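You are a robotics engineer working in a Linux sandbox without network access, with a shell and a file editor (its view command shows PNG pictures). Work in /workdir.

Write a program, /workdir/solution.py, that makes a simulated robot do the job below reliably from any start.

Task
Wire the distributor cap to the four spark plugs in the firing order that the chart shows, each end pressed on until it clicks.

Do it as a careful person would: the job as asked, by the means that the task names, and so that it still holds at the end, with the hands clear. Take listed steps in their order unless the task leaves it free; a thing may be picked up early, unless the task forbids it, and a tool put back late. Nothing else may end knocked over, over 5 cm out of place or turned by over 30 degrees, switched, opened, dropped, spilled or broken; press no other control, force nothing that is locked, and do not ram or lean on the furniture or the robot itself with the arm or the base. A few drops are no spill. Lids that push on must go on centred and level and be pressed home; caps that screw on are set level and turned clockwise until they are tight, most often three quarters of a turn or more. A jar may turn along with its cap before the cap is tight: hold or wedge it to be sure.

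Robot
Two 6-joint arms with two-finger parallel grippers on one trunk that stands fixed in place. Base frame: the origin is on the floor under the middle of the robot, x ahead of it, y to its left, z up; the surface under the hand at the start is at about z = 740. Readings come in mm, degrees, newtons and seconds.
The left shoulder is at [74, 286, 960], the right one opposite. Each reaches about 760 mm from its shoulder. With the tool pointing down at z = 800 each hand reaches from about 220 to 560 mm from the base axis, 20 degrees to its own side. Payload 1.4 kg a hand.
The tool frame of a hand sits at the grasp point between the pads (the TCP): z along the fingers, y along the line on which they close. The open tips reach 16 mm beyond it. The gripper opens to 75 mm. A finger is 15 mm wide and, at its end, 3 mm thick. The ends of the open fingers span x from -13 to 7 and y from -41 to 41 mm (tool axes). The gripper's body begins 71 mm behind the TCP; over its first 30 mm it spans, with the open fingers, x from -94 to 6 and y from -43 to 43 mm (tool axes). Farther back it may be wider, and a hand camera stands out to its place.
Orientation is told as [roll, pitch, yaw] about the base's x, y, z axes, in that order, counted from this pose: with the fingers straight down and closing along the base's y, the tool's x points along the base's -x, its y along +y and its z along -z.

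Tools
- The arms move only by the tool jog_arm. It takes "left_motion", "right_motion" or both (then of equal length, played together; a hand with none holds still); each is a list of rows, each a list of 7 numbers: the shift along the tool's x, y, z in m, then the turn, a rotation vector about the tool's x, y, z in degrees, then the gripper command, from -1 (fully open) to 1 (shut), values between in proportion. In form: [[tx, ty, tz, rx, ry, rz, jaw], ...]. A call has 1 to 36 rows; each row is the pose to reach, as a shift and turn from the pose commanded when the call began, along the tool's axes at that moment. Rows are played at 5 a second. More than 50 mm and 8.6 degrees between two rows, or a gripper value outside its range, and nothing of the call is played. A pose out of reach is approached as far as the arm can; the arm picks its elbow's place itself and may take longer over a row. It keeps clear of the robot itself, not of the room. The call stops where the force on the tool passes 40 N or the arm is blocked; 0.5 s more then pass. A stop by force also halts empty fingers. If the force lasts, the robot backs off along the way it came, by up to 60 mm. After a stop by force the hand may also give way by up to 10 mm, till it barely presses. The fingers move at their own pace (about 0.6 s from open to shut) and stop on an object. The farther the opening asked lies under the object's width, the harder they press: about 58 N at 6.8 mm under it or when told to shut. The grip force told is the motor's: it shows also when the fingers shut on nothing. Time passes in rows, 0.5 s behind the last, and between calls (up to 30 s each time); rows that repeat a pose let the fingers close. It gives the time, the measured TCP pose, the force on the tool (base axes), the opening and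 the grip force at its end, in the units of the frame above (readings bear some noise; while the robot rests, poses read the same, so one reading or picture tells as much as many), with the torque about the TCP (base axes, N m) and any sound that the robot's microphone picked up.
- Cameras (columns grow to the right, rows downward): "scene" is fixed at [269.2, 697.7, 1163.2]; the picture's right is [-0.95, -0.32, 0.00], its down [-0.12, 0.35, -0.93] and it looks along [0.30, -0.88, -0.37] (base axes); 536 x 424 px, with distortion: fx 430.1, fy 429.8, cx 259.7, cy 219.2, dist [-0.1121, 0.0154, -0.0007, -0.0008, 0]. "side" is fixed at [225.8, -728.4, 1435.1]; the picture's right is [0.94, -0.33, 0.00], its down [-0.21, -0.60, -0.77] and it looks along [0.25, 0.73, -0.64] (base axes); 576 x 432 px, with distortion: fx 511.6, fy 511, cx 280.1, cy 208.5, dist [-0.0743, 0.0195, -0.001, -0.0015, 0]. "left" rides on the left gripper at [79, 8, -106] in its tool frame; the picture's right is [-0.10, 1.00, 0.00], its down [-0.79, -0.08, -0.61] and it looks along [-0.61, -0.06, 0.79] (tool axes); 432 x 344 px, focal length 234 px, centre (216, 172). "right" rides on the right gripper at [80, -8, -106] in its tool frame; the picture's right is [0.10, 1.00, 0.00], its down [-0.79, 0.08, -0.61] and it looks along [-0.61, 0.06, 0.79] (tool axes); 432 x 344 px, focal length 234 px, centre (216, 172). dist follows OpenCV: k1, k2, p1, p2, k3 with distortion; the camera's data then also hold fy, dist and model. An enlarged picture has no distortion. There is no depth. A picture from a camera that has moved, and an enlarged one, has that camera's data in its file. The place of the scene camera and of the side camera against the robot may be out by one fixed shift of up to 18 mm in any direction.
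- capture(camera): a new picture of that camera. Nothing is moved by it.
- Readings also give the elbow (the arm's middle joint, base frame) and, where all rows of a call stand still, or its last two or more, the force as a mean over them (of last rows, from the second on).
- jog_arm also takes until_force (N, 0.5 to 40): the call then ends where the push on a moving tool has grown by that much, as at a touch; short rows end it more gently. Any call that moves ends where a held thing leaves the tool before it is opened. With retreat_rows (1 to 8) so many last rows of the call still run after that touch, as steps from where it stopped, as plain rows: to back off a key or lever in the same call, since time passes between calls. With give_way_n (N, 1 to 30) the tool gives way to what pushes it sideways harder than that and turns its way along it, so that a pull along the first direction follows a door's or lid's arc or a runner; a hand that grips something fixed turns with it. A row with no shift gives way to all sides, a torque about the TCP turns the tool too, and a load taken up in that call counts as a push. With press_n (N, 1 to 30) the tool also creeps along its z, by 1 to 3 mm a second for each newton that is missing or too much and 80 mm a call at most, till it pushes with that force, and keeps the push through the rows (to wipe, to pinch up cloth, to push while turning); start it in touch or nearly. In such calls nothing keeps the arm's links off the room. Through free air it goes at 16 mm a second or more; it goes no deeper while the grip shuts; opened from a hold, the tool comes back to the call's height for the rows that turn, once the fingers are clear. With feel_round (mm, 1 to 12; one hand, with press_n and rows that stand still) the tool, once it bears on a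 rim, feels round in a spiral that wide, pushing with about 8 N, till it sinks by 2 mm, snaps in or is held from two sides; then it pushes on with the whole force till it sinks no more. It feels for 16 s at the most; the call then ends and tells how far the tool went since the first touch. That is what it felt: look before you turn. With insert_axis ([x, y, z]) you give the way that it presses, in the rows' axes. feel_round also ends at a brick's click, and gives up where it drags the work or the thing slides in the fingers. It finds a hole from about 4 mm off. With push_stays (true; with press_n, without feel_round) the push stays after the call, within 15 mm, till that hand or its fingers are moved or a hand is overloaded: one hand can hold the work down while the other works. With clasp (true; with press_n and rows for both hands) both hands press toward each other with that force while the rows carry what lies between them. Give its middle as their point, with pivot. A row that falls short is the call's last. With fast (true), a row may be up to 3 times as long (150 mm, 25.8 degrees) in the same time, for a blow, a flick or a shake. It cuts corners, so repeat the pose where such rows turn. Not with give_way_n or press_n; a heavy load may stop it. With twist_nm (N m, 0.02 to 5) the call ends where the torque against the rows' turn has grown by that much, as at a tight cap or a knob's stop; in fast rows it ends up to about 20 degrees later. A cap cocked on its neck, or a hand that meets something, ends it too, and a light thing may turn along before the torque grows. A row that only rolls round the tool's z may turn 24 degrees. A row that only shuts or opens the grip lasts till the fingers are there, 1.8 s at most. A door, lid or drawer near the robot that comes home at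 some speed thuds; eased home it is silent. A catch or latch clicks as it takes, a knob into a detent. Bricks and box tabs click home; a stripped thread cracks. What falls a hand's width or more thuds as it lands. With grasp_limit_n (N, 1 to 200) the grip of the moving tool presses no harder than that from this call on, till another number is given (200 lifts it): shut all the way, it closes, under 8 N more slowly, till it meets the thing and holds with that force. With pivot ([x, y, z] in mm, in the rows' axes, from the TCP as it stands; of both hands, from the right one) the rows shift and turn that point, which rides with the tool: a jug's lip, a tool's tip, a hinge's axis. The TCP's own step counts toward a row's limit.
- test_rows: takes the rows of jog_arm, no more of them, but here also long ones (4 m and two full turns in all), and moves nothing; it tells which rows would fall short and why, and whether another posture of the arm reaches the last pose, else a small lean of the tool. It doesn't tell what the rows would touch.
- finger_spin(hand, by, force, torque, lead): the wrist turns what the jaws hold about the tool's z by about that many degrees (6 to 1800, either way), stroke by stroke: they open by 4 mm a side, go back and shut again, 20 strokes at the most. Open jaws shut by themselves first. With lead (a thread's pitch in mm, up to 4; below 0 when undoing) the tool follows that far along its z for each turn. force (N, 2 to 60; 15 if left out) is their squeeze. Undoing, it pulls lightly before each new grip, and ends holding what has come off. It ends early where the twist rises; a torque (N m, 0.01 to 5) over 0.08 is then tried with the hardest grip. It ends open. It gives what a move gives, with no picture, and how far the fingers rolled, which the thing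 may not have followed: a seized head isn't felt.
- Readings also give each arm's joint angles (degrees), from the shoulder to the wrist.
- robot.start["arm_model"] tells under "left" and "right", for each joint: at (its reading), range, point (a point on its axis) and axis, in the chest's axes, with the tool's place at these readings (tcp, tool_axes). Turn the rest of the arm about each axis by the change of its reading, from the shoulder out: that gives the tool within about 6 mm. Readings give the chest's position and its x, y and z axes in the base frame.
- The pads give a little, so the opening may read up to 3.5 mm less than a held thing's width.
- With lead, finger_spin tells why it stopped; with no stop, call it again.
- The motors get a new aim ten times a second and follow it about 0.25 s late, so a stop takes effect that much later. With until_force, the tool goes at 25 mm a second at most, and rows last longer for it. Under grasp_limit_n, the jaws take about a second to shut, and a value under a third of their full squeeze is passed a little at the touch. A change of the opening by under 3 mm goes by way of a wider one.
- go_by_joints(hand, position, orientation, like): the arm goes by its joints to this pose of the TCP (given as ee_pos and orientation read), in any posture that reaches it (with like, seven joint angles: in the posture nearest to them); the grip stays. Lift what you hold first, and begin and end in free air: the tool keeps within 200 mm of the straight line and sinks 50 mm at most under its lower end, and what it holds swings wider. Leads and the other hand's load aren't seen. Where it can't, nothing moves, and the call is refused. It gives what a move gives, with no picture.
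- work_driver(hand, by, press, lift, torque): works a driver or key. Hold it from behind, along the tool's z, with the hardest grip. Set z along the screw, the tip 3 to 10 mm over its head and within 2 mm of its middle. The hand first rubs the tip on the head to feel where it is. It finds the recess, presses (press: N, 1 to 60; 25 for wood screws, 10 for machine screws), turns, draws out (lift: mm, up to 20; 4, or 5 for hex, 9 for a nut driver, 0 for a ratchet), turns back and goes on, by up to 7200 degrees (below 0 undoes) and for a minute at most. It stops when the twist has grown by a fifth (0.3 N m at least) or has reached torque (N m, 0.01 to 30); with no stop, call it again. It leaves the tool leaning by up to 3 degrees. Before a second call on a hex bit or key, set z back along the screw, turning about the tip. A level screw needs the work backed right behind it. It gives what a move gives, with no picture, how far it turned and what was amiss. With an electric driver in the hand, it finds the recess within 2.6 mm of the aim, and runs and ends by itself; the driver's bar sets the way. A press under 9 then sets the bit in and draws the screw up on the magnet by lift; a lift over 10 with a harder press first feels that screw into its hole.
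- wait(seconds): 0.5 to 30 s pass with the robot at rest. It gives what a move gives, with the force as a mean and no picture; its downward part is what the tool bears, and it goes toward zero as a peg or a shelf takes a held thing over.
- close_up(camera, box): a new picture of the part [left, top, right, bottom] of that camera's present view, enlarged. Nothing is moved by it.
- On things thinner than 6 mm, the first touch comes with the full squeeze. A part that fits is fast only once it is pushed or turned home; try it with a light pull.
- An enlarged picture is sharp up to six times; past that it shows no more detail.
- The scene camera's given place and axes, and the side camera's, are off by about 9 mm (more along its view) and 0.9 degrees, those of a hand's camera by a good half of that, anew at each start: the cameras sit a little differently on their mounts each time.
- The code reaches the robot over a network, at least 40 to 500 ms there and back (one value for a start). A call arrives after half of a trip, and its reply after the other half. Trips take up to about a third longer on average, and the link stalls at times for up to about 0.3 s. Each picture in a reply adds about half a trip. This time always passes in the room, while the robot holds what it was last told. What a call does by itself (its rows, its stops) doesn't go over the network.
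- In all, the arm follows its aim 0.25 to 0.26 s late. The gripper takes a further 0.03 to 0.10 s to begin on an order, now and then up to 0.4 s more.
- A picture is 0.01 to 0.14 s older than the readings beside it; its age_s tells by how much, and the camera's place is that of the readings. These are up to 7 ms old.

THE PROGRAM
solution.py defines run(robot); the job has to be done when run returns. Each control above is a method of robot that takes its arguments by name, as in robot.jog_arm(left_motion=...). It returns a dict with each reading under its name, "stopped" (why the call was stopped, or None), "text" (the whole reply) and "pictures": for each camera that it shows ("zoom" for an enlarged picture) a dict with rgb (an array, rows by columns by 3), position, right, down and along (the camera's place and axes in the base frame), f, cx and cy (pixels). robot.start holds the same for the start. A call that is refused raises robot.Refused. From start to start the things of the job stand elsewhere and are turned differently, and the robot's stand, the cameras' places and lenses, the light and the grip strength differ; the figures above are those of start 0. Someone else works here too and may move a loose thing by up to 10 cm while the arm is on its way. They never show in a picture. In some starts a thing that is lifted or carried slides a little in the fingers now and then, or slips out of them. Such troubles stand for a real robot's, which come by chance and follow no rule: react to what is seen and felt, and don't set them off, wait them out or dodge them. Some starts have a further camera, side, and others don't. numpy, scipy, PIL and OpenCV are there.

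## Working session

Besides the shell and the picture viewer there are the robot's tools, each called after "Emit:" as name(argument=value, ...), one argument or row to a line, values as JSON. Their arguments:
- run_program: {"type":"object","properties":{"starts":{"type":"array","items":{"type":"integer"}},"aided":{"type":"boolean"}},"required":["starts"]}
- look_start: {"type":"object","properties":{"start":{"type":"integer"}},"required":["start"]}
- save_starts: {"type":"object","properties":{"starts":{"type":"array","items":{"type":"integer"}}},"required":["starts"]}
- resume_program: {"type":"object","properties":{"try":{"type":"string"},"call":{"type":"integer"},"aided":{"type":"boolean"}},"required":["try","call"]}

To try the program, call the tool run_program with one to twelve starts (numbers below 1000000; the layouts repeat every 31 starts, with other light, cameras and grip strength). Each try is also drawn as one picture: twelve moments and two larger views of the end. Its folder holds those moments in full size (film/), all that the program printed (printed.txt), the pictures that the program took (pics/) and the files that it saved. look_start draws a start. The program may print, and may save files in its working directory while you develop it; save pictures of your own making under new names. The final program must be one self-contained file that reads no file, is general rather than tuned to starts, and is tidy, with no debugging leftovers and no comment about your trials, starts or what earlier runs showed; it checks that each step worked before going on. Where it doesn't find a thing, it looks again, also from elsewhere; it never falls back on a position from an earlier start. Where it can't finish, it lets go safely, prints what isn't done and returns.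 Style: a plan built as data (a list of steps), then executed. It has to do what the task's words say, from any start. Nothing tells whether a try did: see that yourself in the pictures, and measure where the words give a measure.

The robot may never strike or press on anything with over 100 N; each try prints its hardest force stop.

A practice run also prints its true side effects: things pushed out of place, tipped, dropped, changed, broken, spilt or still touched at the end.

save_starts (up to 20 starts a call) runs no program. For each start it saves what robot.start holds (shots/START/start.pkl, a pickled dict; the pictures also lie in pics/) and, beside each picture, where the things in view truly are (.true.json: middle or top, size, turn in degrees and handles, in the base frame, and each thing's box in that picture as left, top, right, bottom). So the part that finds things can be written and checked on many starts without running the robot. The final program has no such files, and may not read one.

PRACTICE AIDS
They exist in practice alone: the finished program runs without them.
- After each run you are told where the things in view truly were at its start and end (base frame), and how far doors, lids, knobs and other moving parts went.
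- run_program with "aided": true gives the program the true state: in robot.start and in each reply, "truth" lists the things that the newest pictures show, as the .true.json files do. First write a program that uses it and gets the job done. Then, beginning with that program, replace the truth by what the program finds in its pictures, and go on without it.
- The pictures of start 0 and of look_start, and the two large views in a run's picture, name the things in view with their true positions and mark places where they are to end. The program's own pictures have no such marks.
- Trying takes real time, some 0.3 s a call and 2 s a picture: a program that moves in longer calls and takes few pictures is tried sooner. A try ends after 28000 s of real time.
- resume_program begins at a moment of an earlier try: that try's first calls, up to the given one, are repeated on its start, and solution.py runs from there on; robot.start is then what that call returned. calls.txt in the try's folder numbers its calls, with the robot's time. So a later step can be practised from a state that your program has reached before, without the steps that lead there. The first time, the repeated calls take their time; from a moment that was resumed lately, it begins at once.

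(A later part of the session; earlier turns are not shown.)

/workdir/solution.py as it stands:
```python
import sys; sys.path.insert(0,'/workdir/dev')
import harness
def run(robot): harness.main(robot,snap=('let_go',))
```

```bash
cd /workdir/dev && export OMP_NUM_THREADS=1 && cat fake.py | sed -n 25,60p; cat harness.py | head -80
```

```text
    if V:print('  min',r.round(),round(cost(r[None])[0],2),round(time.time()-t,1))
    return r
sol.minimise=mm
Job.look_closely=lambda s,h,k,e:e
cur={}
def fh(s,h,v):cur['c']=course_of(s.rig.tool(h),s.holds[h]);return end_pose(*hanging_end(s.rig.tool(h),s.holds[h]))
Job.find_hanging_end=fh;sol.trace_cable=lambda *a:cur['c'];Rig.look=lambda s,h:None
if __name__=='__main__':
 for wired,cyl,h,kind in (([],1,'left','orange'),([],1,'right','black'),([1],3,'right','orange'),([1,3],4,'left','black'),([1,3,4],2,'right','black'),([1,3,4],2,'left','orange')):
  for bx,by in ((554,-61),(451,-65),(495,-180))[int(sys.argv[1]):][:1]:
    print(wired,h,kind,bx,by)
    job=Job(R());rig=job.rig;rig.forget(bx,by,0);job.rest();job.wired+=wired
    end=end_pose(np.array([max(bx-250,250),by+SIDE[h]*220,749.]),turn(UP,10)@X_AXIS);c,g=job.grip_on_table(cyl,kind,end);print('  grip',c)
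    job.mover.travel({h:shift(110*UP)@end@g});rig.move({h:end@g});job.shut_on(h,kind,end,np.cross(end[:3,2],UP)*(1 if kind=="black" else -1));job.lift(h)
    job.variants={x:list(VARIANTS) for x in HANDS}
    if '-v' in sys.argv:
        job.variants[h].pop(0)
        try:
            while len(job.variants[h]):v=job.next_meeting(h);print('   ',v.variant);job.present(h,v);job.retire(OTHER[h])
        except Trouble as e:print(e);continue
        job.variants[h]=list(VARIANTS)
    job.share(cyl);job.carry(cyl);print('  ',job.bearings,{x:job.mover.leeway(x,np.array(w)) for x,w in job.ways.items()},[job.mover.force_for(STANCES[cyl][k].hand,job.over_post(cyl,k,-SEATED_DEPTH[k]),19) for k in KINDS])
    if by!=-180:
        for k in KINDS:rig.move({STANCES[cyl][k].hand:job.over_post(cyl,k,-6)});job.press(cyl,k)
        job.let_go(cyl)
    else: job.give_up(Blocked())
import sys;sys.path.insert(0,'/workdir/dev')
from dbg import *
import traceback,os,shutil
SRC=open('/workdir/dev/sol.py').read()
G={'rob':None,'rig':None,'quiet':False,'n':0}
def n(): return len(G['rob'].log)-1
def live(): return len(G['rob'].log)>=len(G['rob'].old)-G.get('back',0)
def say(*a): note(f'[{n()}]',*a)
def pic(tag,im):
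    if live(): G['n']+=1;cv2.imwrite(f'd{n():03d}_{G["n"]:03d}_{tag}.jpg',im[:,:,::-1],[1,88])
def wrap(obj,name):
    def deco(f):
        old=getattr(obj,name)
        setattr(obj,name,lambda *a,**k:f(old,*a,**k))
    return deco
last={};CASES=[]
@wrap(Rig,'view')
def _(old,rig,hand,picture):
    v=old(rig,hand,picture);v.call=n();v.hand=hand;return v
@wrap(sol,'fit')
def _(old,*a,**k):
    r=old(*a,**k)
    if not(len(a[4])==7 and last['fit'][2]>r[2]):last['fit']=r
    return r
@wrap(sol,'minimise')
def _(old,cost,mean,*a,**k):
    t=time.process_time();r=old(cost,mean,*a,**k);say('  minimise',r.round(),'cost',round(float(cost(np.array(mean,float)[None])[0]),2),'->',round(float(cost(r[None])[0]),2),f'{time.process_time()-t:.1f}s');return r
def truth(kind=None):
    for _,_,r in G['rob'].log[::-1]:
        if 'truth' in r: return r['truth']
    return []
@wrap(sol,'locate')
def _(old,shape,view,guess,scatter,*a,**k):
    res=E,su=old(shape,view,guess,scatter,*a,**k);views=[view]
    who=sys._getframe(2).f_code.co_name
    if who=='<listcomp>':who=sys._getframe(3).f_code.co_name
    if who=='measure':who=sys._getframe(3).f_code.co_name
    if who=='near':who='look_closely'
    if who!='lying_ends':
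        rig=G['rig'];kind=next(k for k in KINDS if shape in(ENDS[k],HELD_ENDS[k]))
        CASES.append(dict(who=who,kind=kind,views=[(v.call,v.hand,v.pose.copy(),rig.balances[v.hand]) for v in views],guess=guess,found=E,support=su,tool=rig.tool(views[0].hand),board=rig.board()))
        say('  locate',who,round(su,2),'step',step_of(inverse(guess@shift(MIDDLE))@E@shift(MIDDLE)),'at',place(E,MIDDLE),'axis',E[:3,2].round(2).tolist())
        if live():pic(who,draw(views[-1],shape,E,1))
    return res
@wrap(Rig,'sight')
def _(old,rig,hand,views,shape,*a,**k):
    r=old(rig,hand,views,shape,*a,**k);say('  sight',hand,type(shape).__name__,r is not None,round(last['fit'][2],2),last['fit'][0])
    if live() and isinstance(shape,Shape):pic('board',draw(views[-1],shape,r if r is not None else rig.board(),1))
    return r
@wrap(Rig,'call')
def _(old,rig,name,**k):
    G['rig']=rig;r=old(rig,name,**k)
    m=re.search(r'out of reach.*?\(row (\d+): (.*?); short by ([\d.]+) mm',r.get('text',''))
    if m:say('  !! short',m.groups(),{a:len(b) for a,b in k.items()})
    if r.get('stopped') or r.get('heard'):say('  !!',r.get('stopped'),'| heard',r.get('heard'),'| w',r.get('left_width'),r.get('right_width'))
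    return r
def true_off(cyl,kind):
    rig=G['rig'];p=place(rig.board(),post_top(cyl,kind))
    T=[t for t in truth() if t['name'].startswith(kind)]
    if not T:return None
    t=min(T,key=lambda t:length(np.array(t['centre'])-p-10*UP));return t['centre'],t['tilt']
@wrap(Job,'line_up')
def _(old,job,cyl,kind,*a,**k):
    try: return old(job,cyl,kind,*a,**k)
    finally:
        h=STANCES[cyl][kind][0];H=job.holds[h].end
        say('  held',place(H,MIDDLE),'slant',round(angle_between(H[:3,2],-UP)),'tip',job.tip(cyl,kind),'true',true_off(cyl,kind),'bearing',job.bearings[kind])
@wrap(sol,'find_board')
def _(old,views):
    r=old(views);say('  rough',r[0],round(r[1],2));return r
@wrap(Mover,'force_for')
def _(old,m,hand,tool,push):
    r=old(m,hand,tool,push)
    if r[0].ndim==1:say('  force',r[0],round(float(r[1])))
    return r
@wrap(Job,'tip')
def _(old,job,cyl,kind):
    r=old(job,cyl,kind)
    if sys._getframe(2).f_code.co_name!='_':say('  tip',r)
    return r
```

```bash
cd /workdir/dev && cat src/b_vision.py src/c_models.py | head -c 29500
```

```text
# ---------------------------------------------------------------- pictures and shapes

def likeness(rgb, colour):
    """How well each pixel matches a named colour, from 0 to 1."""
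    r, g, b = (rgb[..., k] + 3 for k in range(3))
    top, low = np.maximum(np.maximum(r, g), b), np.minimum(np.minimum(r, g), b)
    purity, hue = (top - low) / top, (g - b) / np.maximum(r - b, 1)
    if colour == "red":
        return ramp(r / g, 1.35, 1.7) * ramp(hue, 0.3, 0.2) * ramp(r, 14, 24)
    if colour == "orange":
        return ramp(r / g, 1.4, 1.7) * ramp(hue, 0.12, 0.2) * ramp(purity, 0.65, 0.77) * ramp(r, 25, 40)
    if colour == "orange dimmed":
        return np.maximum(likeness(rgb, "orange"), 0.5 * ramp(r / g, 1.55, 1.8) * ramp(r, 12, 20))
    if colour == "orange shaded":
        return np.maximum(likeness(rgb, "orange dimmed"), ramp(top, 60, 40))
    if colour == "yellow":
        return ramp(r / g, 1.55, 1.4) * ramp(g / b, 2.0, 2.7) * ramp(r, 12, 22)
    if colour == "blue":
        return ramp(b / r, 1.3, 1.8) * ramp(b, 18, 30)
    if colour == "white":
        return ramp(purity, 0.28, 0.16) * ramp(top, 60, 90)
    if colour == "black":
        return ramp(top, 85, 60) * ramp(top - low, 26, 14)
    if colour == "grey":
        return ramp(top, 130, 95) * ramp(purity, 0.4, 0.25)
    if colour == "brass":
        return ramp(r / b, 1.3, 1.7)
    return np.ones_like(r)


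def white_balance(rgb):
    """Gains that give the table, which fills much of the picture, its known colour."""
    r, g, b = (rgb[..., k] + 1.0 for k in range(3))
    table = (r > 60) & (r / g > 0.93) & (r / g < 1.3) & (g / b > 1.15) & (g / b < 1.6)
    return np.array([128, 117, 88]) / np.median(rgb[table], 0) if table.mean() > 0.05 else np.ones(3)


class View:
    """A picture with its lens; `pose` takes camera axes to the world."""

    def __init__(self, picture, pose=None, balance=1.0):
        rgb = cv2.GaussianBlur(picture["rgb"].astype(np.float32) * np.float32(balance), (0, 0), 0.7)
        self.glare = cv2.GaussianBlur(ramp(np.float32(picture["rgb"].min(2)), 205, 225), (0, 0), min(picture["f"] / 30, 20))
        self.rgb = np.maximum(rgb - 40 * self.glare[..., None], 0)
        self.size = np.array(self.rgb.shape[1::-1])
        self.focal = np.array([picture["f"], picture.get("fy", picture["f"])])
        self.centre = np.array([picture["cx"], picture["cy"]]) - 0.5
        self.dist = np.array(picture.get("dist", np.zeros(5)), float)
        told = frame(squared_up([picture[k] for k in ("right", "down", "along")]), picture["position"])
        self.pose = told if pose is None else pose

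    def project(self, points):
        local = (points - self.pose[:3, 3]) @ self.pose[:3, :3]
        flat = local[..., :2] / np.maximum(local[..., 2:], 1e-3)
        r2 = np.minimum((flat ** 2).sum(-1, keepdims=True), 2)
        return flat * (1 + self.dist[0] * r2 + self.dist[1] * r2 ** 2) * self.focal + self.centre

    def rays(self, pixels):
        flat = seen = (np.asarray(pixels, float) - self.centre) / self.focal
        for _ in range(4 if self.dist.any() else 0):
            r2 = (flat ** 2).sum(-1, keepdims=True)
            flat = seen / (1 + self.dist[0] * r2 + self.dist[1] * r2 ** 2)
        return np.concatenate([flat, np.ones_like(flat[..., :1])], -1) @ self.pose[:3, :3].T

    def shows(self, pixels, margin=0):
        return ((pixels >= margin) & (pixels <= self.size - 1 - margin)).all(-1)

    def colours(self, pixels):
        table = np.clip(pixels, -9, 9999).astype(np.float32).reshape(-1, pixels.shape[-2], 2)
        found = cv2.remap(self.rgb, table, None, cv2.INTER_LINEAR, borderMode=cv2.BORDER_REPLICATE)
        return found.reshape(pixels.shape[:-1] + (3,))

    def read(self, image, pixels):
        """The values of an image of this view's size at pixels; zero outside."""
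        column, row = np.moveaxis(np.clip(pixels + 0.5, 0, self.size - 1).astype(int), -1, 0)
        return image[row, column] * self.shows(pixels)

    def edge_profile(self, pixels, normals, colours, reach):
        """Along each normal, pixel by pixel, how much it looks like the border of that colour."""
        steps = np.arange(-reach - 4, reach + 5)
        line = pixels[:, None] + steps[:, None] * normals[:, None]
        rgb = self.colours(line)
        tone = rgb ** 0.75
        slope = np.linalg.norm(tone[:, 2:] - tone[:, :-2], axis=-1)
        match = np.zeros(rgb.shape[:2])
        for colour in set(colours):
            match[colours == colour] = likeness(rgb[colours == colour], colour)
        inner = np.max([match[:, 2:-6], match[:, 1:-7], match[:, :-8]], 0)
        outer = np.minimum(match[:, 6:-2], match[:, 7:-1])
        cable = likeness(rgb, "yellow")
        cable[np.isin(colours, ("brass", "yellow", "orange dimmed"))] = 0
        clear = 1 - np.maximum(cable[:, 2:-6], cable[:, 6:-2])
        before, here, after = slope[:, 2:-4], slope[:, 3:-3], slope[:, 4:-2]
        peak = (here >= before) & (here > after) & self.shows(line[:, 4:-4], 2)
        score = peak * ramp(here, 0.7, 2.5) * (here / (here + 3)) * inner * (1 - 0.6 * outer) * clear
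        exact = steps[4:-4] + 0.5 * (after - before) / np.maximum(2 * here - before - after, 1e-3)
        return score, exact


class Shape:
    """A rigid body made of upright cone sections and boxes, each of one colour.

    A piece whose colour begins with a dash hides what is behind it, but its own outline is not used.
    """

    def __init__(self, turned, boxes=()):
        cones = [(colour, (x, y, z0, z1, r0, r1)) for colour, (x, y), profile in turned
                 for (z0, r0), (z1, r1) in zip(profile, profile[1:]) if z1 > z0]
        self.cones = np.array([c for _, c in cones], float).reshape(-1, 6)
        self.boxes = np.array([b for _, *b in boxes], float).reshape(-1, 2, 3)
        names = [c for c, _ in cones] + [b[0] for b in boxes] + ["-none"]
        self.colours = np.array([name.lstrip("-") for name in names])
        self.outlined = self.colours == names
        self.paints = np.array([colour.split()[0] for colour in self.colours])

    def hit(self, eye, rays):
        """Index of the piece that each ray meets first, or -1."""
        x, y, z0, z1, r0, r1 = self.cones.T
        dx, dy, dz = (rays[:, k:k + 1] + 1e-9 for k in range(3))
        ox, oy, taper = eye[0] - x, eye[1] - y, (r1 - r0) / (z1 - z0)
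        radius = r0 + taper * (eye[2] - z0)
        a = dx ** 2 + dy ** 2 - (taper * dz) ** 2
        b = ox * dx + oy * dy - radius * taper * dz
        root = b ** 2 - a * (ox ** 2 + oy ** 2 - radius ** 2)
        t = (-b - np.sqrt(np.maximum(root, 0))) / a
        z = eye[2] + t * dz
        depth = np.where((root > 0) & (t > 0) & (z > z0) & (z < z1), t, np.inf)
        for level, r in ((z0, r0), (z1, r1)):
            t = (level - eye[2]) / dz
            depth = np.minimum(depth, np.where((t > 0) & (np.hypot(ox + t * dx, oy + t * dy) < r), t, np.inf))
        t = (self.boxes - eye) / (rays[:, None, None] + 1e-9)
        enter, leave = t.min(2).max(-1), t.max(2).min(-1)
        depth = np.c_[depth, np.where((enter < leave) & (enter > 0), enter, np.inf)]
        return np.where(np.isfinite(depth.min(1)), depth.argmin(1), -1)

    def curves(self, eye, gap):
        """Points, tangents and pieces of all curves that may show as an outline from `eye`."""
        found = []

        def line(piece, a, b):
            count = int(np.linalg.norm(b - a) / (gap * np.linalg.norm((a + b) / 2 - eye)) + 0.5)
            along = (np.arange(count)[:, None] + 0.5) / max(count, 1)
            found.append((a + along * (b - a), np.tile(unit(b - a), (count, 1)), np.full(count, piece)))

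        for piece, (x, y, z0, z1, r0, r1) in enumerate(self.cones):
            for z, r in ((z0, r0), (z1, r1)):
                count = int(2 * np.pi * r / (gap * np.linalg.norm(eye - (x, y, z)))) + 1
                angle = np.arange(count) * 2 * np.pi / count
                cos, sin, zero = np.cos(angle), np.sin(angle), np.zeros(count)
                found.append((np.c_[x + r * cos, y + r * sin, z + zero], np.c_[-sin, cos, zero], np.full(count, piece)))
            graze = (r0 + (r1 - r0) * (eye[2] - z0) / (z1 - z0)) / np.hypot(eye[0] - x, eye[1] - y)
            for side in (-1, 1) if abs(graze) < 1 else ():
                angle = np.arctan2(eye[1] - y, eye[0] - x) + side * np.arccos(graze)
                out = np.array([np.cos(angle), np.sin(angle), 0])
                line(piece, (x, y, z0) + r0 * out, (x, y, z1) + r1 * out)
        for piece, box in enumerate(self.boxes, len(self.cones)):
            for corner in np.ndindex(2, 2, 2):
                for axis in np.flatnonzero(np.array(corner) == 0):
                    line(piece, box[corner, (0, 1, 2)], box[corner + (np.arange(3) == axis), (0, 1, 2)])
        return [np.concatenate(part) for part in zip(*found)]

    def outline(self, view, pose, spacing=5):
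        """Visible outline points in the shape's frame, their outward picture normals and colours."""
        back = inverse(pose)
        eye = place(back, view.pose[:3, 3])
        points, tangents, pieces = self.curves(eye, spacing / view.focal[0])
        pixels = view.project(place(pose, points))
        along = view.project(place(pose, points + 0.2 * tangents)) - pixels
        scale = 0.2 * view.focal[0] / np.linalg.norm(points - eye, axis=1)
        keep = view.shows(pixels, 3) & (np.linalg.norm(along, axis=1) > 0.3 * scale)
        keep &= self.outlined[pieces]
        points, pieces, pixels = points[keep], pieces[keep], pixels[keep]
        normals = unit(along[keep]) @ np.array([[0, 1], [-1, 0]])
        one, other = (self.hit(eye, view.rays(pixels + s * normals) @ back[:3, :3].T) for s in (-0.3, 0.3))
        inward = (one == pieces) & (self.paints[other] != self.paints[pieces])
        outward = (other == pieces) & (self.paints[one] != self.paints[pieces])
        on_cable = self.colours[np.where(inward, other, one)] == "yellow"
        normals[inward == on_cable] *= -1
        keep = inward | outward
        return points[keep], normals[keep], np.where(on_cable, "yellow", self.colours[pieces])[keep]


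def match_edges(view, world, normals, colours, reach):
    """For outline points, the offset in pixels to the likeliest edge and how much it counts."""
    score, exact = view.edge_profile(view.project(world), normals, colours, reach)
    best = (score * np.exp(-0.5 * (exact / (0.8 * reach)) ** 2)).argmax(1)
    rows = np.arange(len(best))
    return exact[rows, best], ramp(score[rows, best], 0.05, 0.4)


def fit(shape, moved, views, scatter, reaches, step=np.zeros(6)):
    """Fits a shape's outline to views. `moved(step)` is its pose, `scatter` the prior covariance of the step.

    Returns the step, its covariance and the share of the outline that lies on edges.
    """
    prior = np.linalg.inv(scatter)
    for reach in reaches:
        terms = []
        for view in views:
            points, normals, colours = shape.outline(view, moved(step))
            if len(points):
                world = place(moved(step), points)
                offset, weight = match_edges(view, world, normals, colours, reach)
                terms.append((view, points, normals, (view.project(world) * normals).sum(1) + offset, weight))
        if not terms:
            return step, scatter, 0.0
        found = np.concatenate([t[4] for t in terms])

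        def misses(by):
            at = moved(by)
            return np.concatenate([(v.project(place(at, p)) * n).sum(1) - goal for v, p, n, goal, _ in terms])

        for width in (0.5, 0.35, 0.25, 0.2):
            miss = misses(step)
            slopes = np.array([(misses(step + 0.01 * e) - miss) / 0.01 for e in np.eye(6)]).T
            noise = max(0.6, width * reach)
            weight = found / (1 + (miss / noise) ** 2) ** 2 / (2 * noise) ** 2
            certainty = slopes.T @ (slopes * weight[:, None]) + prior
            step = step - np.linalg.solve(certainty, slopes.T @ (weight * miss) + prior @ step)
    return step, np.linalg.inv(certainty), (found * (np.abs(misses(step)) < 1.2)).mean()


def search(shape, moved, view, scatter, blurs):
    """Rough placing of a shape: random steps, narrowed to those whose outline parts the colours best."""
    chance = np.random.default_rng(0)
    mean, spread, prior = np.zeros(6), 1.7 * scatter, np.linalg.inv(scatter)
    likes = {colour: likeness(view.rgb, colour) for colour in set(shape.colours) - {"other", "metal", "none"}}
    for blur in blurs:
        trials = chance.multivariate_normal(mean, spread, 800)
        points, normals, colours = shape.outline(view, moved(mean), 7)
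        pixels = view.project(place(moved(mean), points))
        slopes = np.array([view.project(place(moved(mean + 0.1 * e), points)) - pixels for e in np.eye(6)]) / 0.1
        at = pixels + np.tensordot(trials - mean, slopes, 1)
        score, count = np.zeros(len(trials)), 1
        for colour in likes.keys() & set(colours):
            own, soft = colours == colour, cv2.GaussianBlur(likes[colour], (0, 0), 0.6 * blur)
            inner, outer = (cv2.remap(soft, (at[:, own] + s * normals[own]).astype(np.float32), None,
                                      cv2.INTER_LINEAR, borderMode=cv2.BORDER_REPLICATE) for s in (-blur, blur))
            score, count = score + (inner - outer).sum(1), count + own.sum()
        best = trials[np.argsort(0.002 * (trials @ prior * trials).sum(1) - score / count)[:40]]
        mean, spread = best.mean(0), 1.5 * np.cov(best.T) + 0.0004 * scatter
    return mean


def hidden_share(shape, view, pose):
    """The share of a shape's outline that cables hide."""
    cable = cv2.dilate(likeness(view.rgb, "yellow"), np.ones((5, 5)))
    hidden = view.read(cable, view.project(place(pose, shape.outline(view, pose)[0])))
    return hidden.sum() / max(len(hidden), 1)


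def stepping(pose, pivot):
    """The poses that `pose` takes when steps are made in the axes of `pivot`."""
    rest = inverse(pivot) @ pose
    return lambda step: pivot @ nudge(step) @ rest
# ---------------------------------------------------------------- the things of the job

class Fingers:
    """The outline of the open fingers as their own hand's camera sees it."""

    colours = np.array(["grey"])
    line = np.array([[-43.5, 37.5, -43.6], [-26.0, 37.5, -16.3], [-11.4, 37.5, 5.6], [2.6, 37.5, 16.0],
                     [6.0, 40.2, 16.0], [9.0, 40.1, 5.0], [6.6, 44.1, -8.0], [9.4, 45.7, -22.0],
                     [8.5, 52.8, -36.0], [8.6, 58.5, -50.0]])

    def outline(self, view, pose, spacing=3):
        points, normals = [], []
        for side in (1, -1):
            line = self.line * [1, side, 1]
            pixels = view.project(place(pose, line))
            for a, b, u, v in zip(line, line[1:], pixels, pixels[1:]):
                count = max(1, int(length(v - u) / spacing))
                points.append(a + (np.arange(count)[:, None] + 0.5) / count * (b - a))
                normals.append(np.tile(side * unit(v - u) @ np.array([[0, -1], [1, 0]]), (count, 1)))
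        points = np.concatenate(points)
        return points, np.concatenate(normals), np.repeat(self.colours, len(points))


# A lead end's frame has its origin at the open tip and z toward the cable. Profiles are (z, radius).
MIDDLE = np.array([0, 0, 23.0])
# A lead's course is its free end's middle and then its cable, in two legs of points that are LINK apart.
LINK, LEG_POINTS = 14.5, 12
PIN = ("brass", [(0, 2.4), (2, 3.75), (12.75, 3.75)])
CABLE = [("yellow", [(46, 3.5), (53, 3.5)]), ("-yellow", [(53, 3.5), (62, 3.5)])]
END_PARTS = {"black": [PIN, ("black", [(12.75, 8.35), (34.3, 8.35), (47, 4.85)]), *CABLE],
             "orange": [("orange dimmed", [(0, 8.8), (31.4, 8.8), (46, 4.75)]), *CABLE]}
# Between the fingers an end's flanks are hidden, and its top lies in their shadow.
HELD_PARTS = {
    "black": [PIN, ("black", [(12.75, 8.35), (13.5, 8.35)]), ("-black", [(13.5, 8.35), (34.3, 8.35), (39, 7.05)]),
              ("black", [(39, 7.05), (47, 4.85)]), *CABLE],
    "orange": [("orange dimmed", [(0, 8.8), (11, 8.8)]), ("-orange", [(11, 8.8), (31.4, 8.8), (36, 7.52)]),
               ("orange shaded", [(36, 7.52), (46, 4.75)]), *CABLE]}
ENDS, HELD_ENDS = ({kind: Shape([(colour, (0, 0), profile) for colour, profile in parts[kind]]) for kind in KINDS}
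                   for parts in (END_PARTS, HELD_PARTS))
# Places (sideways, along) that are on an end, beside it and on its cable.
PROBES = {
    "black": (np.r_[grid((-5, 0, 5), (17, 23, 30)), grid((0,), (37, 42))],
              np.r_[grid((-13, 13), (17, 25, 33)), grid((-8, 8), (6,)), grid((-10, 10), (43,)), grid((0,), (53,))],
              grid((0,), (53, 60, 68))),
    "orange": (np.r_[grid((-5.5, 0, 5.5), (4, 12, 20, 28)), grid((0,), (35, 41))],
               np.r_[grid((-13, 13), (4, 14, 24)), grid((-5, 0, 5), (-7,)), grid((-10, 10), (42,)), grid((0,), (53,))],
               grid((0,), (53, 60, 68)))}

# The board's frame has its origin on the table under the cap, x away from the plugs and y to the left.
# As the chart shows, the towers follow the firing order clockwise from the white collar.
FIRING_ORDER = (1, 3, 4, 2)
TOWERS = dict(zip(FIRING_ORDER, [(-23.0, -23.0), (-23.0, 23.0), (23.0, 23.0), (23.0, -23.0)]))
PLUGS = {number: (-135.2, 130.0 - 52 * number) for number in FIRING_ORDER}
POSTS = {"black": TOWERS, "orange": PLUGS}
POST_TOP = {"black": 130.6, "orange": 80.0}
SEATED_DEPTH = {"black": 12.4, "orange": 20.5}
BOARD_PARTS = (
    [("red", (0, 0), [(74.7, 42.65), (82, 42.65), (85, 40.2), (104, 39.4), (107.5, 36.1), (108.1, 35)]),
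     ("white", TOWERS[1], [(110.3, 9.28), (118.1, 9.28)]),
     ("-other", (0, 0), [(34, 13), (50, 13), (60, 40), (74.7, 40)]),
     ("-other", (0, 0), [(108, 7), (118, 7)]),
     ("black", (81, -75), [(6, 25.3), (60.5, 25.3)])]
    + [("red", at, [(106.1, 8.15), (POST_TOP["black"], 7.2)]) for at in TOWERS.values()]
    + [part for at in PLUGS.values() for part in (
        ("-other", at, [(24.2, 9.5), (39.6, 9)]),
        ("white", at, [(39.6, 5.76), (70, 4.96), (71.8, 4.4)]),
        ("metal", at, [(71.8, 2.55), (POST_TOP["orange"], 2.55)]))])
BOARD_BOXES = [("blue", (-174.8, -124.6, 0), (115, 124.6, 6)), ("-other", (-170, -106, 6), (-120, 106, 24.2)),
               ("-other", (-26, -26, 6), (26, 26, 34)), ("white", (-170.9, -103.7, 24.2), (-150.1, 103.7, 24.3))]
# What the hands keep clear of: table, plate, rail, plugs, cap, coil and chart.
SOLIDS = [((-400, -500, -500), (500, 500, -10)), ((-175, -125, 0), (115, 125, 6)), ((-171, -106, 0), (-120, 106, 25)),
          ((-141, -84, 0), (-129, 84, 80)), ((-38, -38, 0), (38, 38, 125)), ((55, -101, 0), (107, -10, 140)),
          ((130, -170, 0), (400, 260, 280))]
# The higher bench at the right, from the board's origin but in the base's axes.
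BENCH = ((-500, -900, 90), (500, -362, 148))
ARCH_HEIGHT = 265


def post_top(cylinder, kind):
    return np.r_[POSTS[kind][cylinder], POST_TOP[kind]]


def board_shape(wired):
    """The board with the ends of these cylinders' leads on their posts."""
    return Shape(BOARD_PARTS + [
        ("-other", POSTS[kind][cylinder], [(z + POST_TOP[kind] - SEATED_DEPTH[kind], r) for z, r in profile])
        for cylinder in wired for kind in KINDS for _, profile in END_PARTS[kind]], BOARD_BOXES)


def board_score(view, poses):
    """How well a view shows the board's colours at each of several poses."""
    ring = np.array([[-186, -137, 0], [127, -137, 0], [127, 137, 0], [-186, 137, 0], [-186, -137, 0]])
    probes = [("blue", grid(range(-110, 110, 20), range(-110, 111, 20), (6,)), 1.0),
              ("blue", np.concatenate([np.linspace(a, b, 14) for a, b in zip(ring, ring[1:])]), -1.0),
              ("white", np.linspace((-158, -95, 23), (-158, 95, 23), 12), 0.4),
              ("red", grid((-22, 0, 22), (-22, 0, 22), (92, 102)), 0.5)]
    return sum(weight * view.read(cv2.GaussianBlur(likeness(view.rgb, colour), (0, 0), 1.5),
                                  view.project(place(poses[:, None], points))).mean(1)
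               for colour, points, weight in probes)


def find_board(views):
    """The board's rough x, y and yaw on the table, and how well the views bear it out."""
    best = np.array([500.0, -80, 0])
    for spans, gaps in (((200, 260, 32), (20, 20, 8)), ((20, 20, 8), (5, 5, 2))):
        trials = best + grid(*[range(-span, span + 1, gap) for span, gap in zip(spans, gaps)])
        poses = frame(turn(UP, trials[:, 2]), trials * [1, 1, 0] + TABLE * UP)
        scores = sum(board_score(view, poses) for view in views) / len(views)
        best = trials[scores.argmax()]
    return best, scores.max()


def end_pose(middle, axis, facing=None):
    """The frame of an end; its x axis comes as near to `facing` as it can, by default to straight down."""
    facing = 0.01 * X_AXIS - UP if facing is None else facing
    across = unit(np.cross(axis, facing))
    axis = np.broadcast_to(axis, across.shape)
    return frame(np.stack([np.cross(across, axis), across, axis], -1), middle - MIDDLE[2] * axis)


def spot(view, kind, depths, axes):
    """Rough poses of what looks like ends of one kind in a view. `depths(rays)` and `axes` are what is tried."""
    boot = likeness(view.rgb, kind)
    cable = np.maximum(likeness(view.rgb, "yellow"), ramp(view.glare, 0.2, 0.5) * (1 - boot))
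    near_cable = cv2.distanceTransform((cable < 0.5).astype(np.uint8), cv2.DIST_L2, 3) < 0.2 * view.focal[0]
    pixels = np.argwhere((cv2.erode(boot, np.ones((3, 3))) > 0.4) & near_cable)[:, ::-1]
    pixels = pixels[(pixels % int(1 + np.sqrt(len(pixels) / 2500)) == 0).all(1)]
    rays, cable = view.rays(pixels), cv2.dilate(cable, np.ones((3, 3)))
    middles = (view.pose[:3, 3] + rays[:, None] * depths(rays)[..., None]).reshape(-1, 3)
    at, scores = view.project(middles), []
    for axis in axes:
        across = unit(np.cross(axis, middles - view.pose[:3, 3]))
        spans = np.stack([view.project(middles + across) - at, view.project(middles + axis) - at], 1)
        on, beside, behind = (view.read(image, at[:, None] + (probes - MIDDLE[1:]) @ spans).mean(1)
                              for image, probes in zip((boot, boot, cable), PROBES[kind]))
        scores.append(on ** 2 * (1 - beside) ** 2 * (0.2 + 0.8 * behind))
    scores, choice, found = np.max(scores, 0), np.argmax(scores, 0), []
    while len(scores) and scores.max() > 0.4:
        best = scores.argmax()
        found.append(end_pose(middles[best], axes[choice[best]]))
        for spot_at in view.project(place(found[-1], grid((0,), (0,), (8, 23, 38)))):
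            scores[length(at - spot_at) < 15 * view.focal[0] / length(middles[best] - view.pose[:3, 3])] = 0
    return found


def spot_lying(view, kind):
    def depths(rays):
        return (TABLE + 9 - view.pose[2, 3]) / np.minimum(rays[:, 2:], -0.2)

    return spot(view, kind, depths, turn(UP, np.arange(0, 360, 10)) @ X_AXIS)


def spot_hanging(view, kind, near):
    depth = place(inverse(view.pose), near)[2] * np.array([0.68, 0.78, 0.89, 1, 1.12, 1.26, 1.42])
    axes = np.concatenate([turn(view.pose[:3, 2], np.arange(-50, 51, 10)) @ turn(view.pose[:3, 0], lean) @ UP
                           for lean in (-25, 0, 25)])
    return spot(view, kind, lambda rays: depth, axes)


def doubt_of(end, view, across, depth, tilt):
    """The covariance of an end's pose, in its own axes, with more doubt along the line of sight."""
    sight = np.r_[unit(place(inverse(end), view.pose[:3, 3]) - MIDDLE), 0, 0, 0]
    return scatter_of(across, across, across, tilt, tilt, 0.01) + depth ** 2 * np.outer(sight, sight)


def locate(shape, view, guess, doubt):
    """Fits an end near a guess; returns its pose and the share of its outline that was seen."""
    size = view.focal[0] / length(place(guess, MIDDLE) - view.pose[:3, 3])
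    for scatter in (doubt, doubt / 4):
        moved = stepping(guess, guess @ shift(MIDDLE))
        blur = np.clip(size * np.sqrt(np.linalg.eigvalsh(scatter[:3, :3])[1]), 4, 16)
        step = search(shape, moved, view, scatter, np.r_[np.geomspace(blur, 2, 7), 2])
        step, _, support = fit(shape, moved, [view], scatter, (4, 3, 2), step)
        guess = moved(step)
    return guess, support


def measure(shapes, kind, view, guess, doubt):
    """Locates an end from close by.

    An orange end has the same outline whether it leans to the camera or away from it; its dark mouth tells which.
    """
    end, support = locate(shapes[kind], view, guess, doubt)
    tip, axis, sight = end[:3, 3], end[:3, 2], unit(view.pose[:3, 3] - end[:3, 3])
    probes = tip + grid((-3, 0, 3), (0, 4.5)) @ np.array([unit(np.cross(axis, sight)), axis])
    mouth, flank = view.colours(view.project(probes))[:, 0].reshape(3, 2).mean(0)
    if kind == "orange" and dot(sight, axis) > 0 and mouth < 0.85 * flank:
        axis = axis - 2 * sight * dot(sight, axis)
        return locate(shapes[kind], view, end_pose(tip + MIDDLE[2] * axis, axis, end[:3, 0]), doubt / 4)
    return end, support


def triangulate(eye, end, other_eye, other_end):
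    """One pose from two fits of an end by different cameras, and by how much they disagree."""
    middle, other_middle = place(end, MIDDLE), place(other_end, MIDDLE)
    ray, other_ray = unit(middle - eye), unit(other_middle - other_eye)
    along = np.linalg.lstsq(np.c_[ray, -other_ray], other_middle - middle, rcond=None)[0]
    miss = length(middle + along[0] * ray - other_middle - along[1] * other_ray) + length(along) / 3
    normals = unit(np.cross([ray, other_ray], [end[:3, 2], other_end[:3, 2]]))
    axis = np.linalg.solve(normals.T @ normals + 0.01 * np.eye(3), end[:3, 2] + other_end[:3, 2])
    return end_pose(middle + along[0] * ray, unit(axis)), miss


def trace_cable(views, end, goal):
    """Points on the cable from an end to a goal. Step by step, the courses that the views bear out best are followed."""
    misfits = []
    for view in views:
        gaps = cv2.distanceTransform((likeness(view.rgb, "yellow") < 0.5).astype(np.uint8), cv2.DIST_L2, 3)
        hidden = cv2.dilate(np.maximum(*(likeness(view.rgb, kind) for kind in KINDS)), np.ones((5, 5)))
        misfits.append(np.minimum(ramp(gaps, 1, 12), 1 - 0.7 * hidden) - 0.5)
    bends = grid(*[(-0.5, -0.2, 0, 0.2, 0.5)] * 3)
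    courses, costs = place(end, [[MIDDLE, 2 * MIDDLE]]), np.zeros(1)
    for left in LINK * np.arange(2 * LEG_POINTS - 1)[::-1]:
        way = unit(courses[:, -1:] - courses[:, -2:-1])
        ways = unit(way + bends)
        points = courses[:, -1:] + LINK * ways
        costs = costs[:, None] + 1.5 * dot(ways - way, ways - way) + (np.maximum(length(points - goal) - 0.9 * left, 0) / 20) ** 2
        costs = (costs + sum(view.read(misfit, view.project(points)) for view, misfit in zip(views, misfits))).ravel()
        best, points = np.argsort(costs)[:20000], points.reshape(-1, 3)
        best = best[np.sort(np.unique(points[best] // 6 @ (1, 1e3, 1e6), return_index=True)[1])[:600]]
        courses, costs = np.concatenate([courses[best // len(bends)], points[best, None]], 1), costs[best]
    return courses[0]


def room_beside(view, end):
    """How far to its left and right a finger can come down beside a lying end."""
    taken = np.max([likeness(view.rgb, colour) for colour in ("black", "orange", "yellow")], 0)
    offsets, found = np.arange(12, 46), []
    for side in (1, -1):
        probes = place(end, grid((2,), side * offsets, range(10, 40, 5)))
        blocked = view.read(taken, view.project(probes)).reshape(len(offsets), -1).mean(1) > 0.3
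        found.append(np.clip((9 + np.r_[offsets[blocked], 60][0]) / 2 - 2, 10.5, 25))
    return found
```

```bash
cd /workdir/dev && export OMP_NUM_THREADS=1 && sed -i 's/    job.variants={x:list(VARIANTS) for x in HANDS}/    job.variants={x:list(VARIANTS) for x in HANDS};job.spent={k:[] for k in KINDS}/' fake.py && (python3 fake.py 0 | cut -c1-200 | tail -8) 2>&1; (python3 fake.py 1 | cut -c1-200| tail -4) 2>&1; (python3 fake.py 2 | cut -c1-200| tail -4) 2>&1; cp -r src src_036; cp sol.py solution_036.py; cp sol.py ../solution.py; python3 -m pyflakes sol.py 2>&1 | head; python3 -c "
print([(s,s%31) for s in range(248,310)])"
```

```text
  grip 0.0
   {'black': np.int64(-68), 'orange': np.int64(20)} {'left': array([10.4, 39.7, 39.7]), 'right': array([39.1, 16.1, 23.4])} [(array([  0.,  -0., -19.]), np.float64(310.8273953873058)), (array([  0.,  
[1, 3, 4] right black 554 -61
  grip 0.0
   {'black': np.int64(76), 'orange': np.int64(-22)} {'right': array([11.4, 33.3, 34.7]), 'left': array([54.7, 43.5, 49.4])} [(array([  0.,   0., -19.]), np.float64(336.09102617165524)), (array([  0., 
[1, 3, 4] left orange 554 -61
  grip 0.0
   {'orange': np.int64(-22), 'black': np.int64(84)} {'right': array([16.2, 17.1, 18.5]), 'left': array([57.7, 49.4, 55.5])} [(array([  0.,   0., -19.]), np.float64(340.4221750846893)), (array([  0.,  
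   {'black': np.int64(86), 'orange': np.int64(-48)} {'right': array([28.3, 28.6, 29.8]), 'left': array([46.1, 13.4, 30.1])} [(array([  0.,   0., -19.]), np.float64(263.54863864388244)), (array([  6.6,
[1, 3, 4] left orange 451 -65
  grip 0.0
   {'orange': np.int64(-48), 'black': np.int64(86)} {'right': array([16.2, 16.2, 17.8]), 'left': array([51.2, 26.8, 36.1])} [(array([  0.,   0., -19.]), np.float64(254.1132240463034)), (array([  2.8, 
   {'black': np.int64(76), 'orange': np.int64(-36)} {'right': array([14.2, 26.9, 27.6]), 'left': array([56.7, 30.9, 62.2])} [(array([  0.,   0., -19.]), np.float64(291.731321663332)), (array([  0.,  -
[1, 3, 4] left orange 495 -180
  grip 0.0
   {'orange': np.int64(-22), 'black': np.int64(78)} {'right': array([13.6, 13.6, 14.3]), 'left': array([45.3, 30.5, 50.3])} [(array([  0.,   0., -19.]), np.float64(281.30391654313553)), (array([  0., 
python3.13: No module named pyflakes
[(248, 0), (249, 1), (250, 2), (251, 3), (252, 4), (253, 5), (254, 6), (255, 7), (256, 8), (257, 9), (258, 10), (259, 11), (260, 12), (261, 13), (262, 14), (263, 15), (264, 16), (265, 17), (266, 18), (267, 19), (268, 20), (269, 21), (270, 22), (271, 23), (272, 24), (273, 25), (274, 26), (275, 27), (276, 28), (277, 29), (278, 30), (279, 0), (280, 1), (281, 2), (282, 3), (283, 4), (284, 5), (285, 6), (286, 7), (287, 8), (288, 9), (289, 10), (290, 11), (291, 12), (292, 13), (293, 14), (294, 15), (295, 16), (296, 17), (297, 18), (298, 19), (299, 20), (300, 21), (301, 22), (302, 23), (303, 24), (304, 25), (305, 26), (306, 27), (307, 28), (308, 29), (309, 30)]
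```

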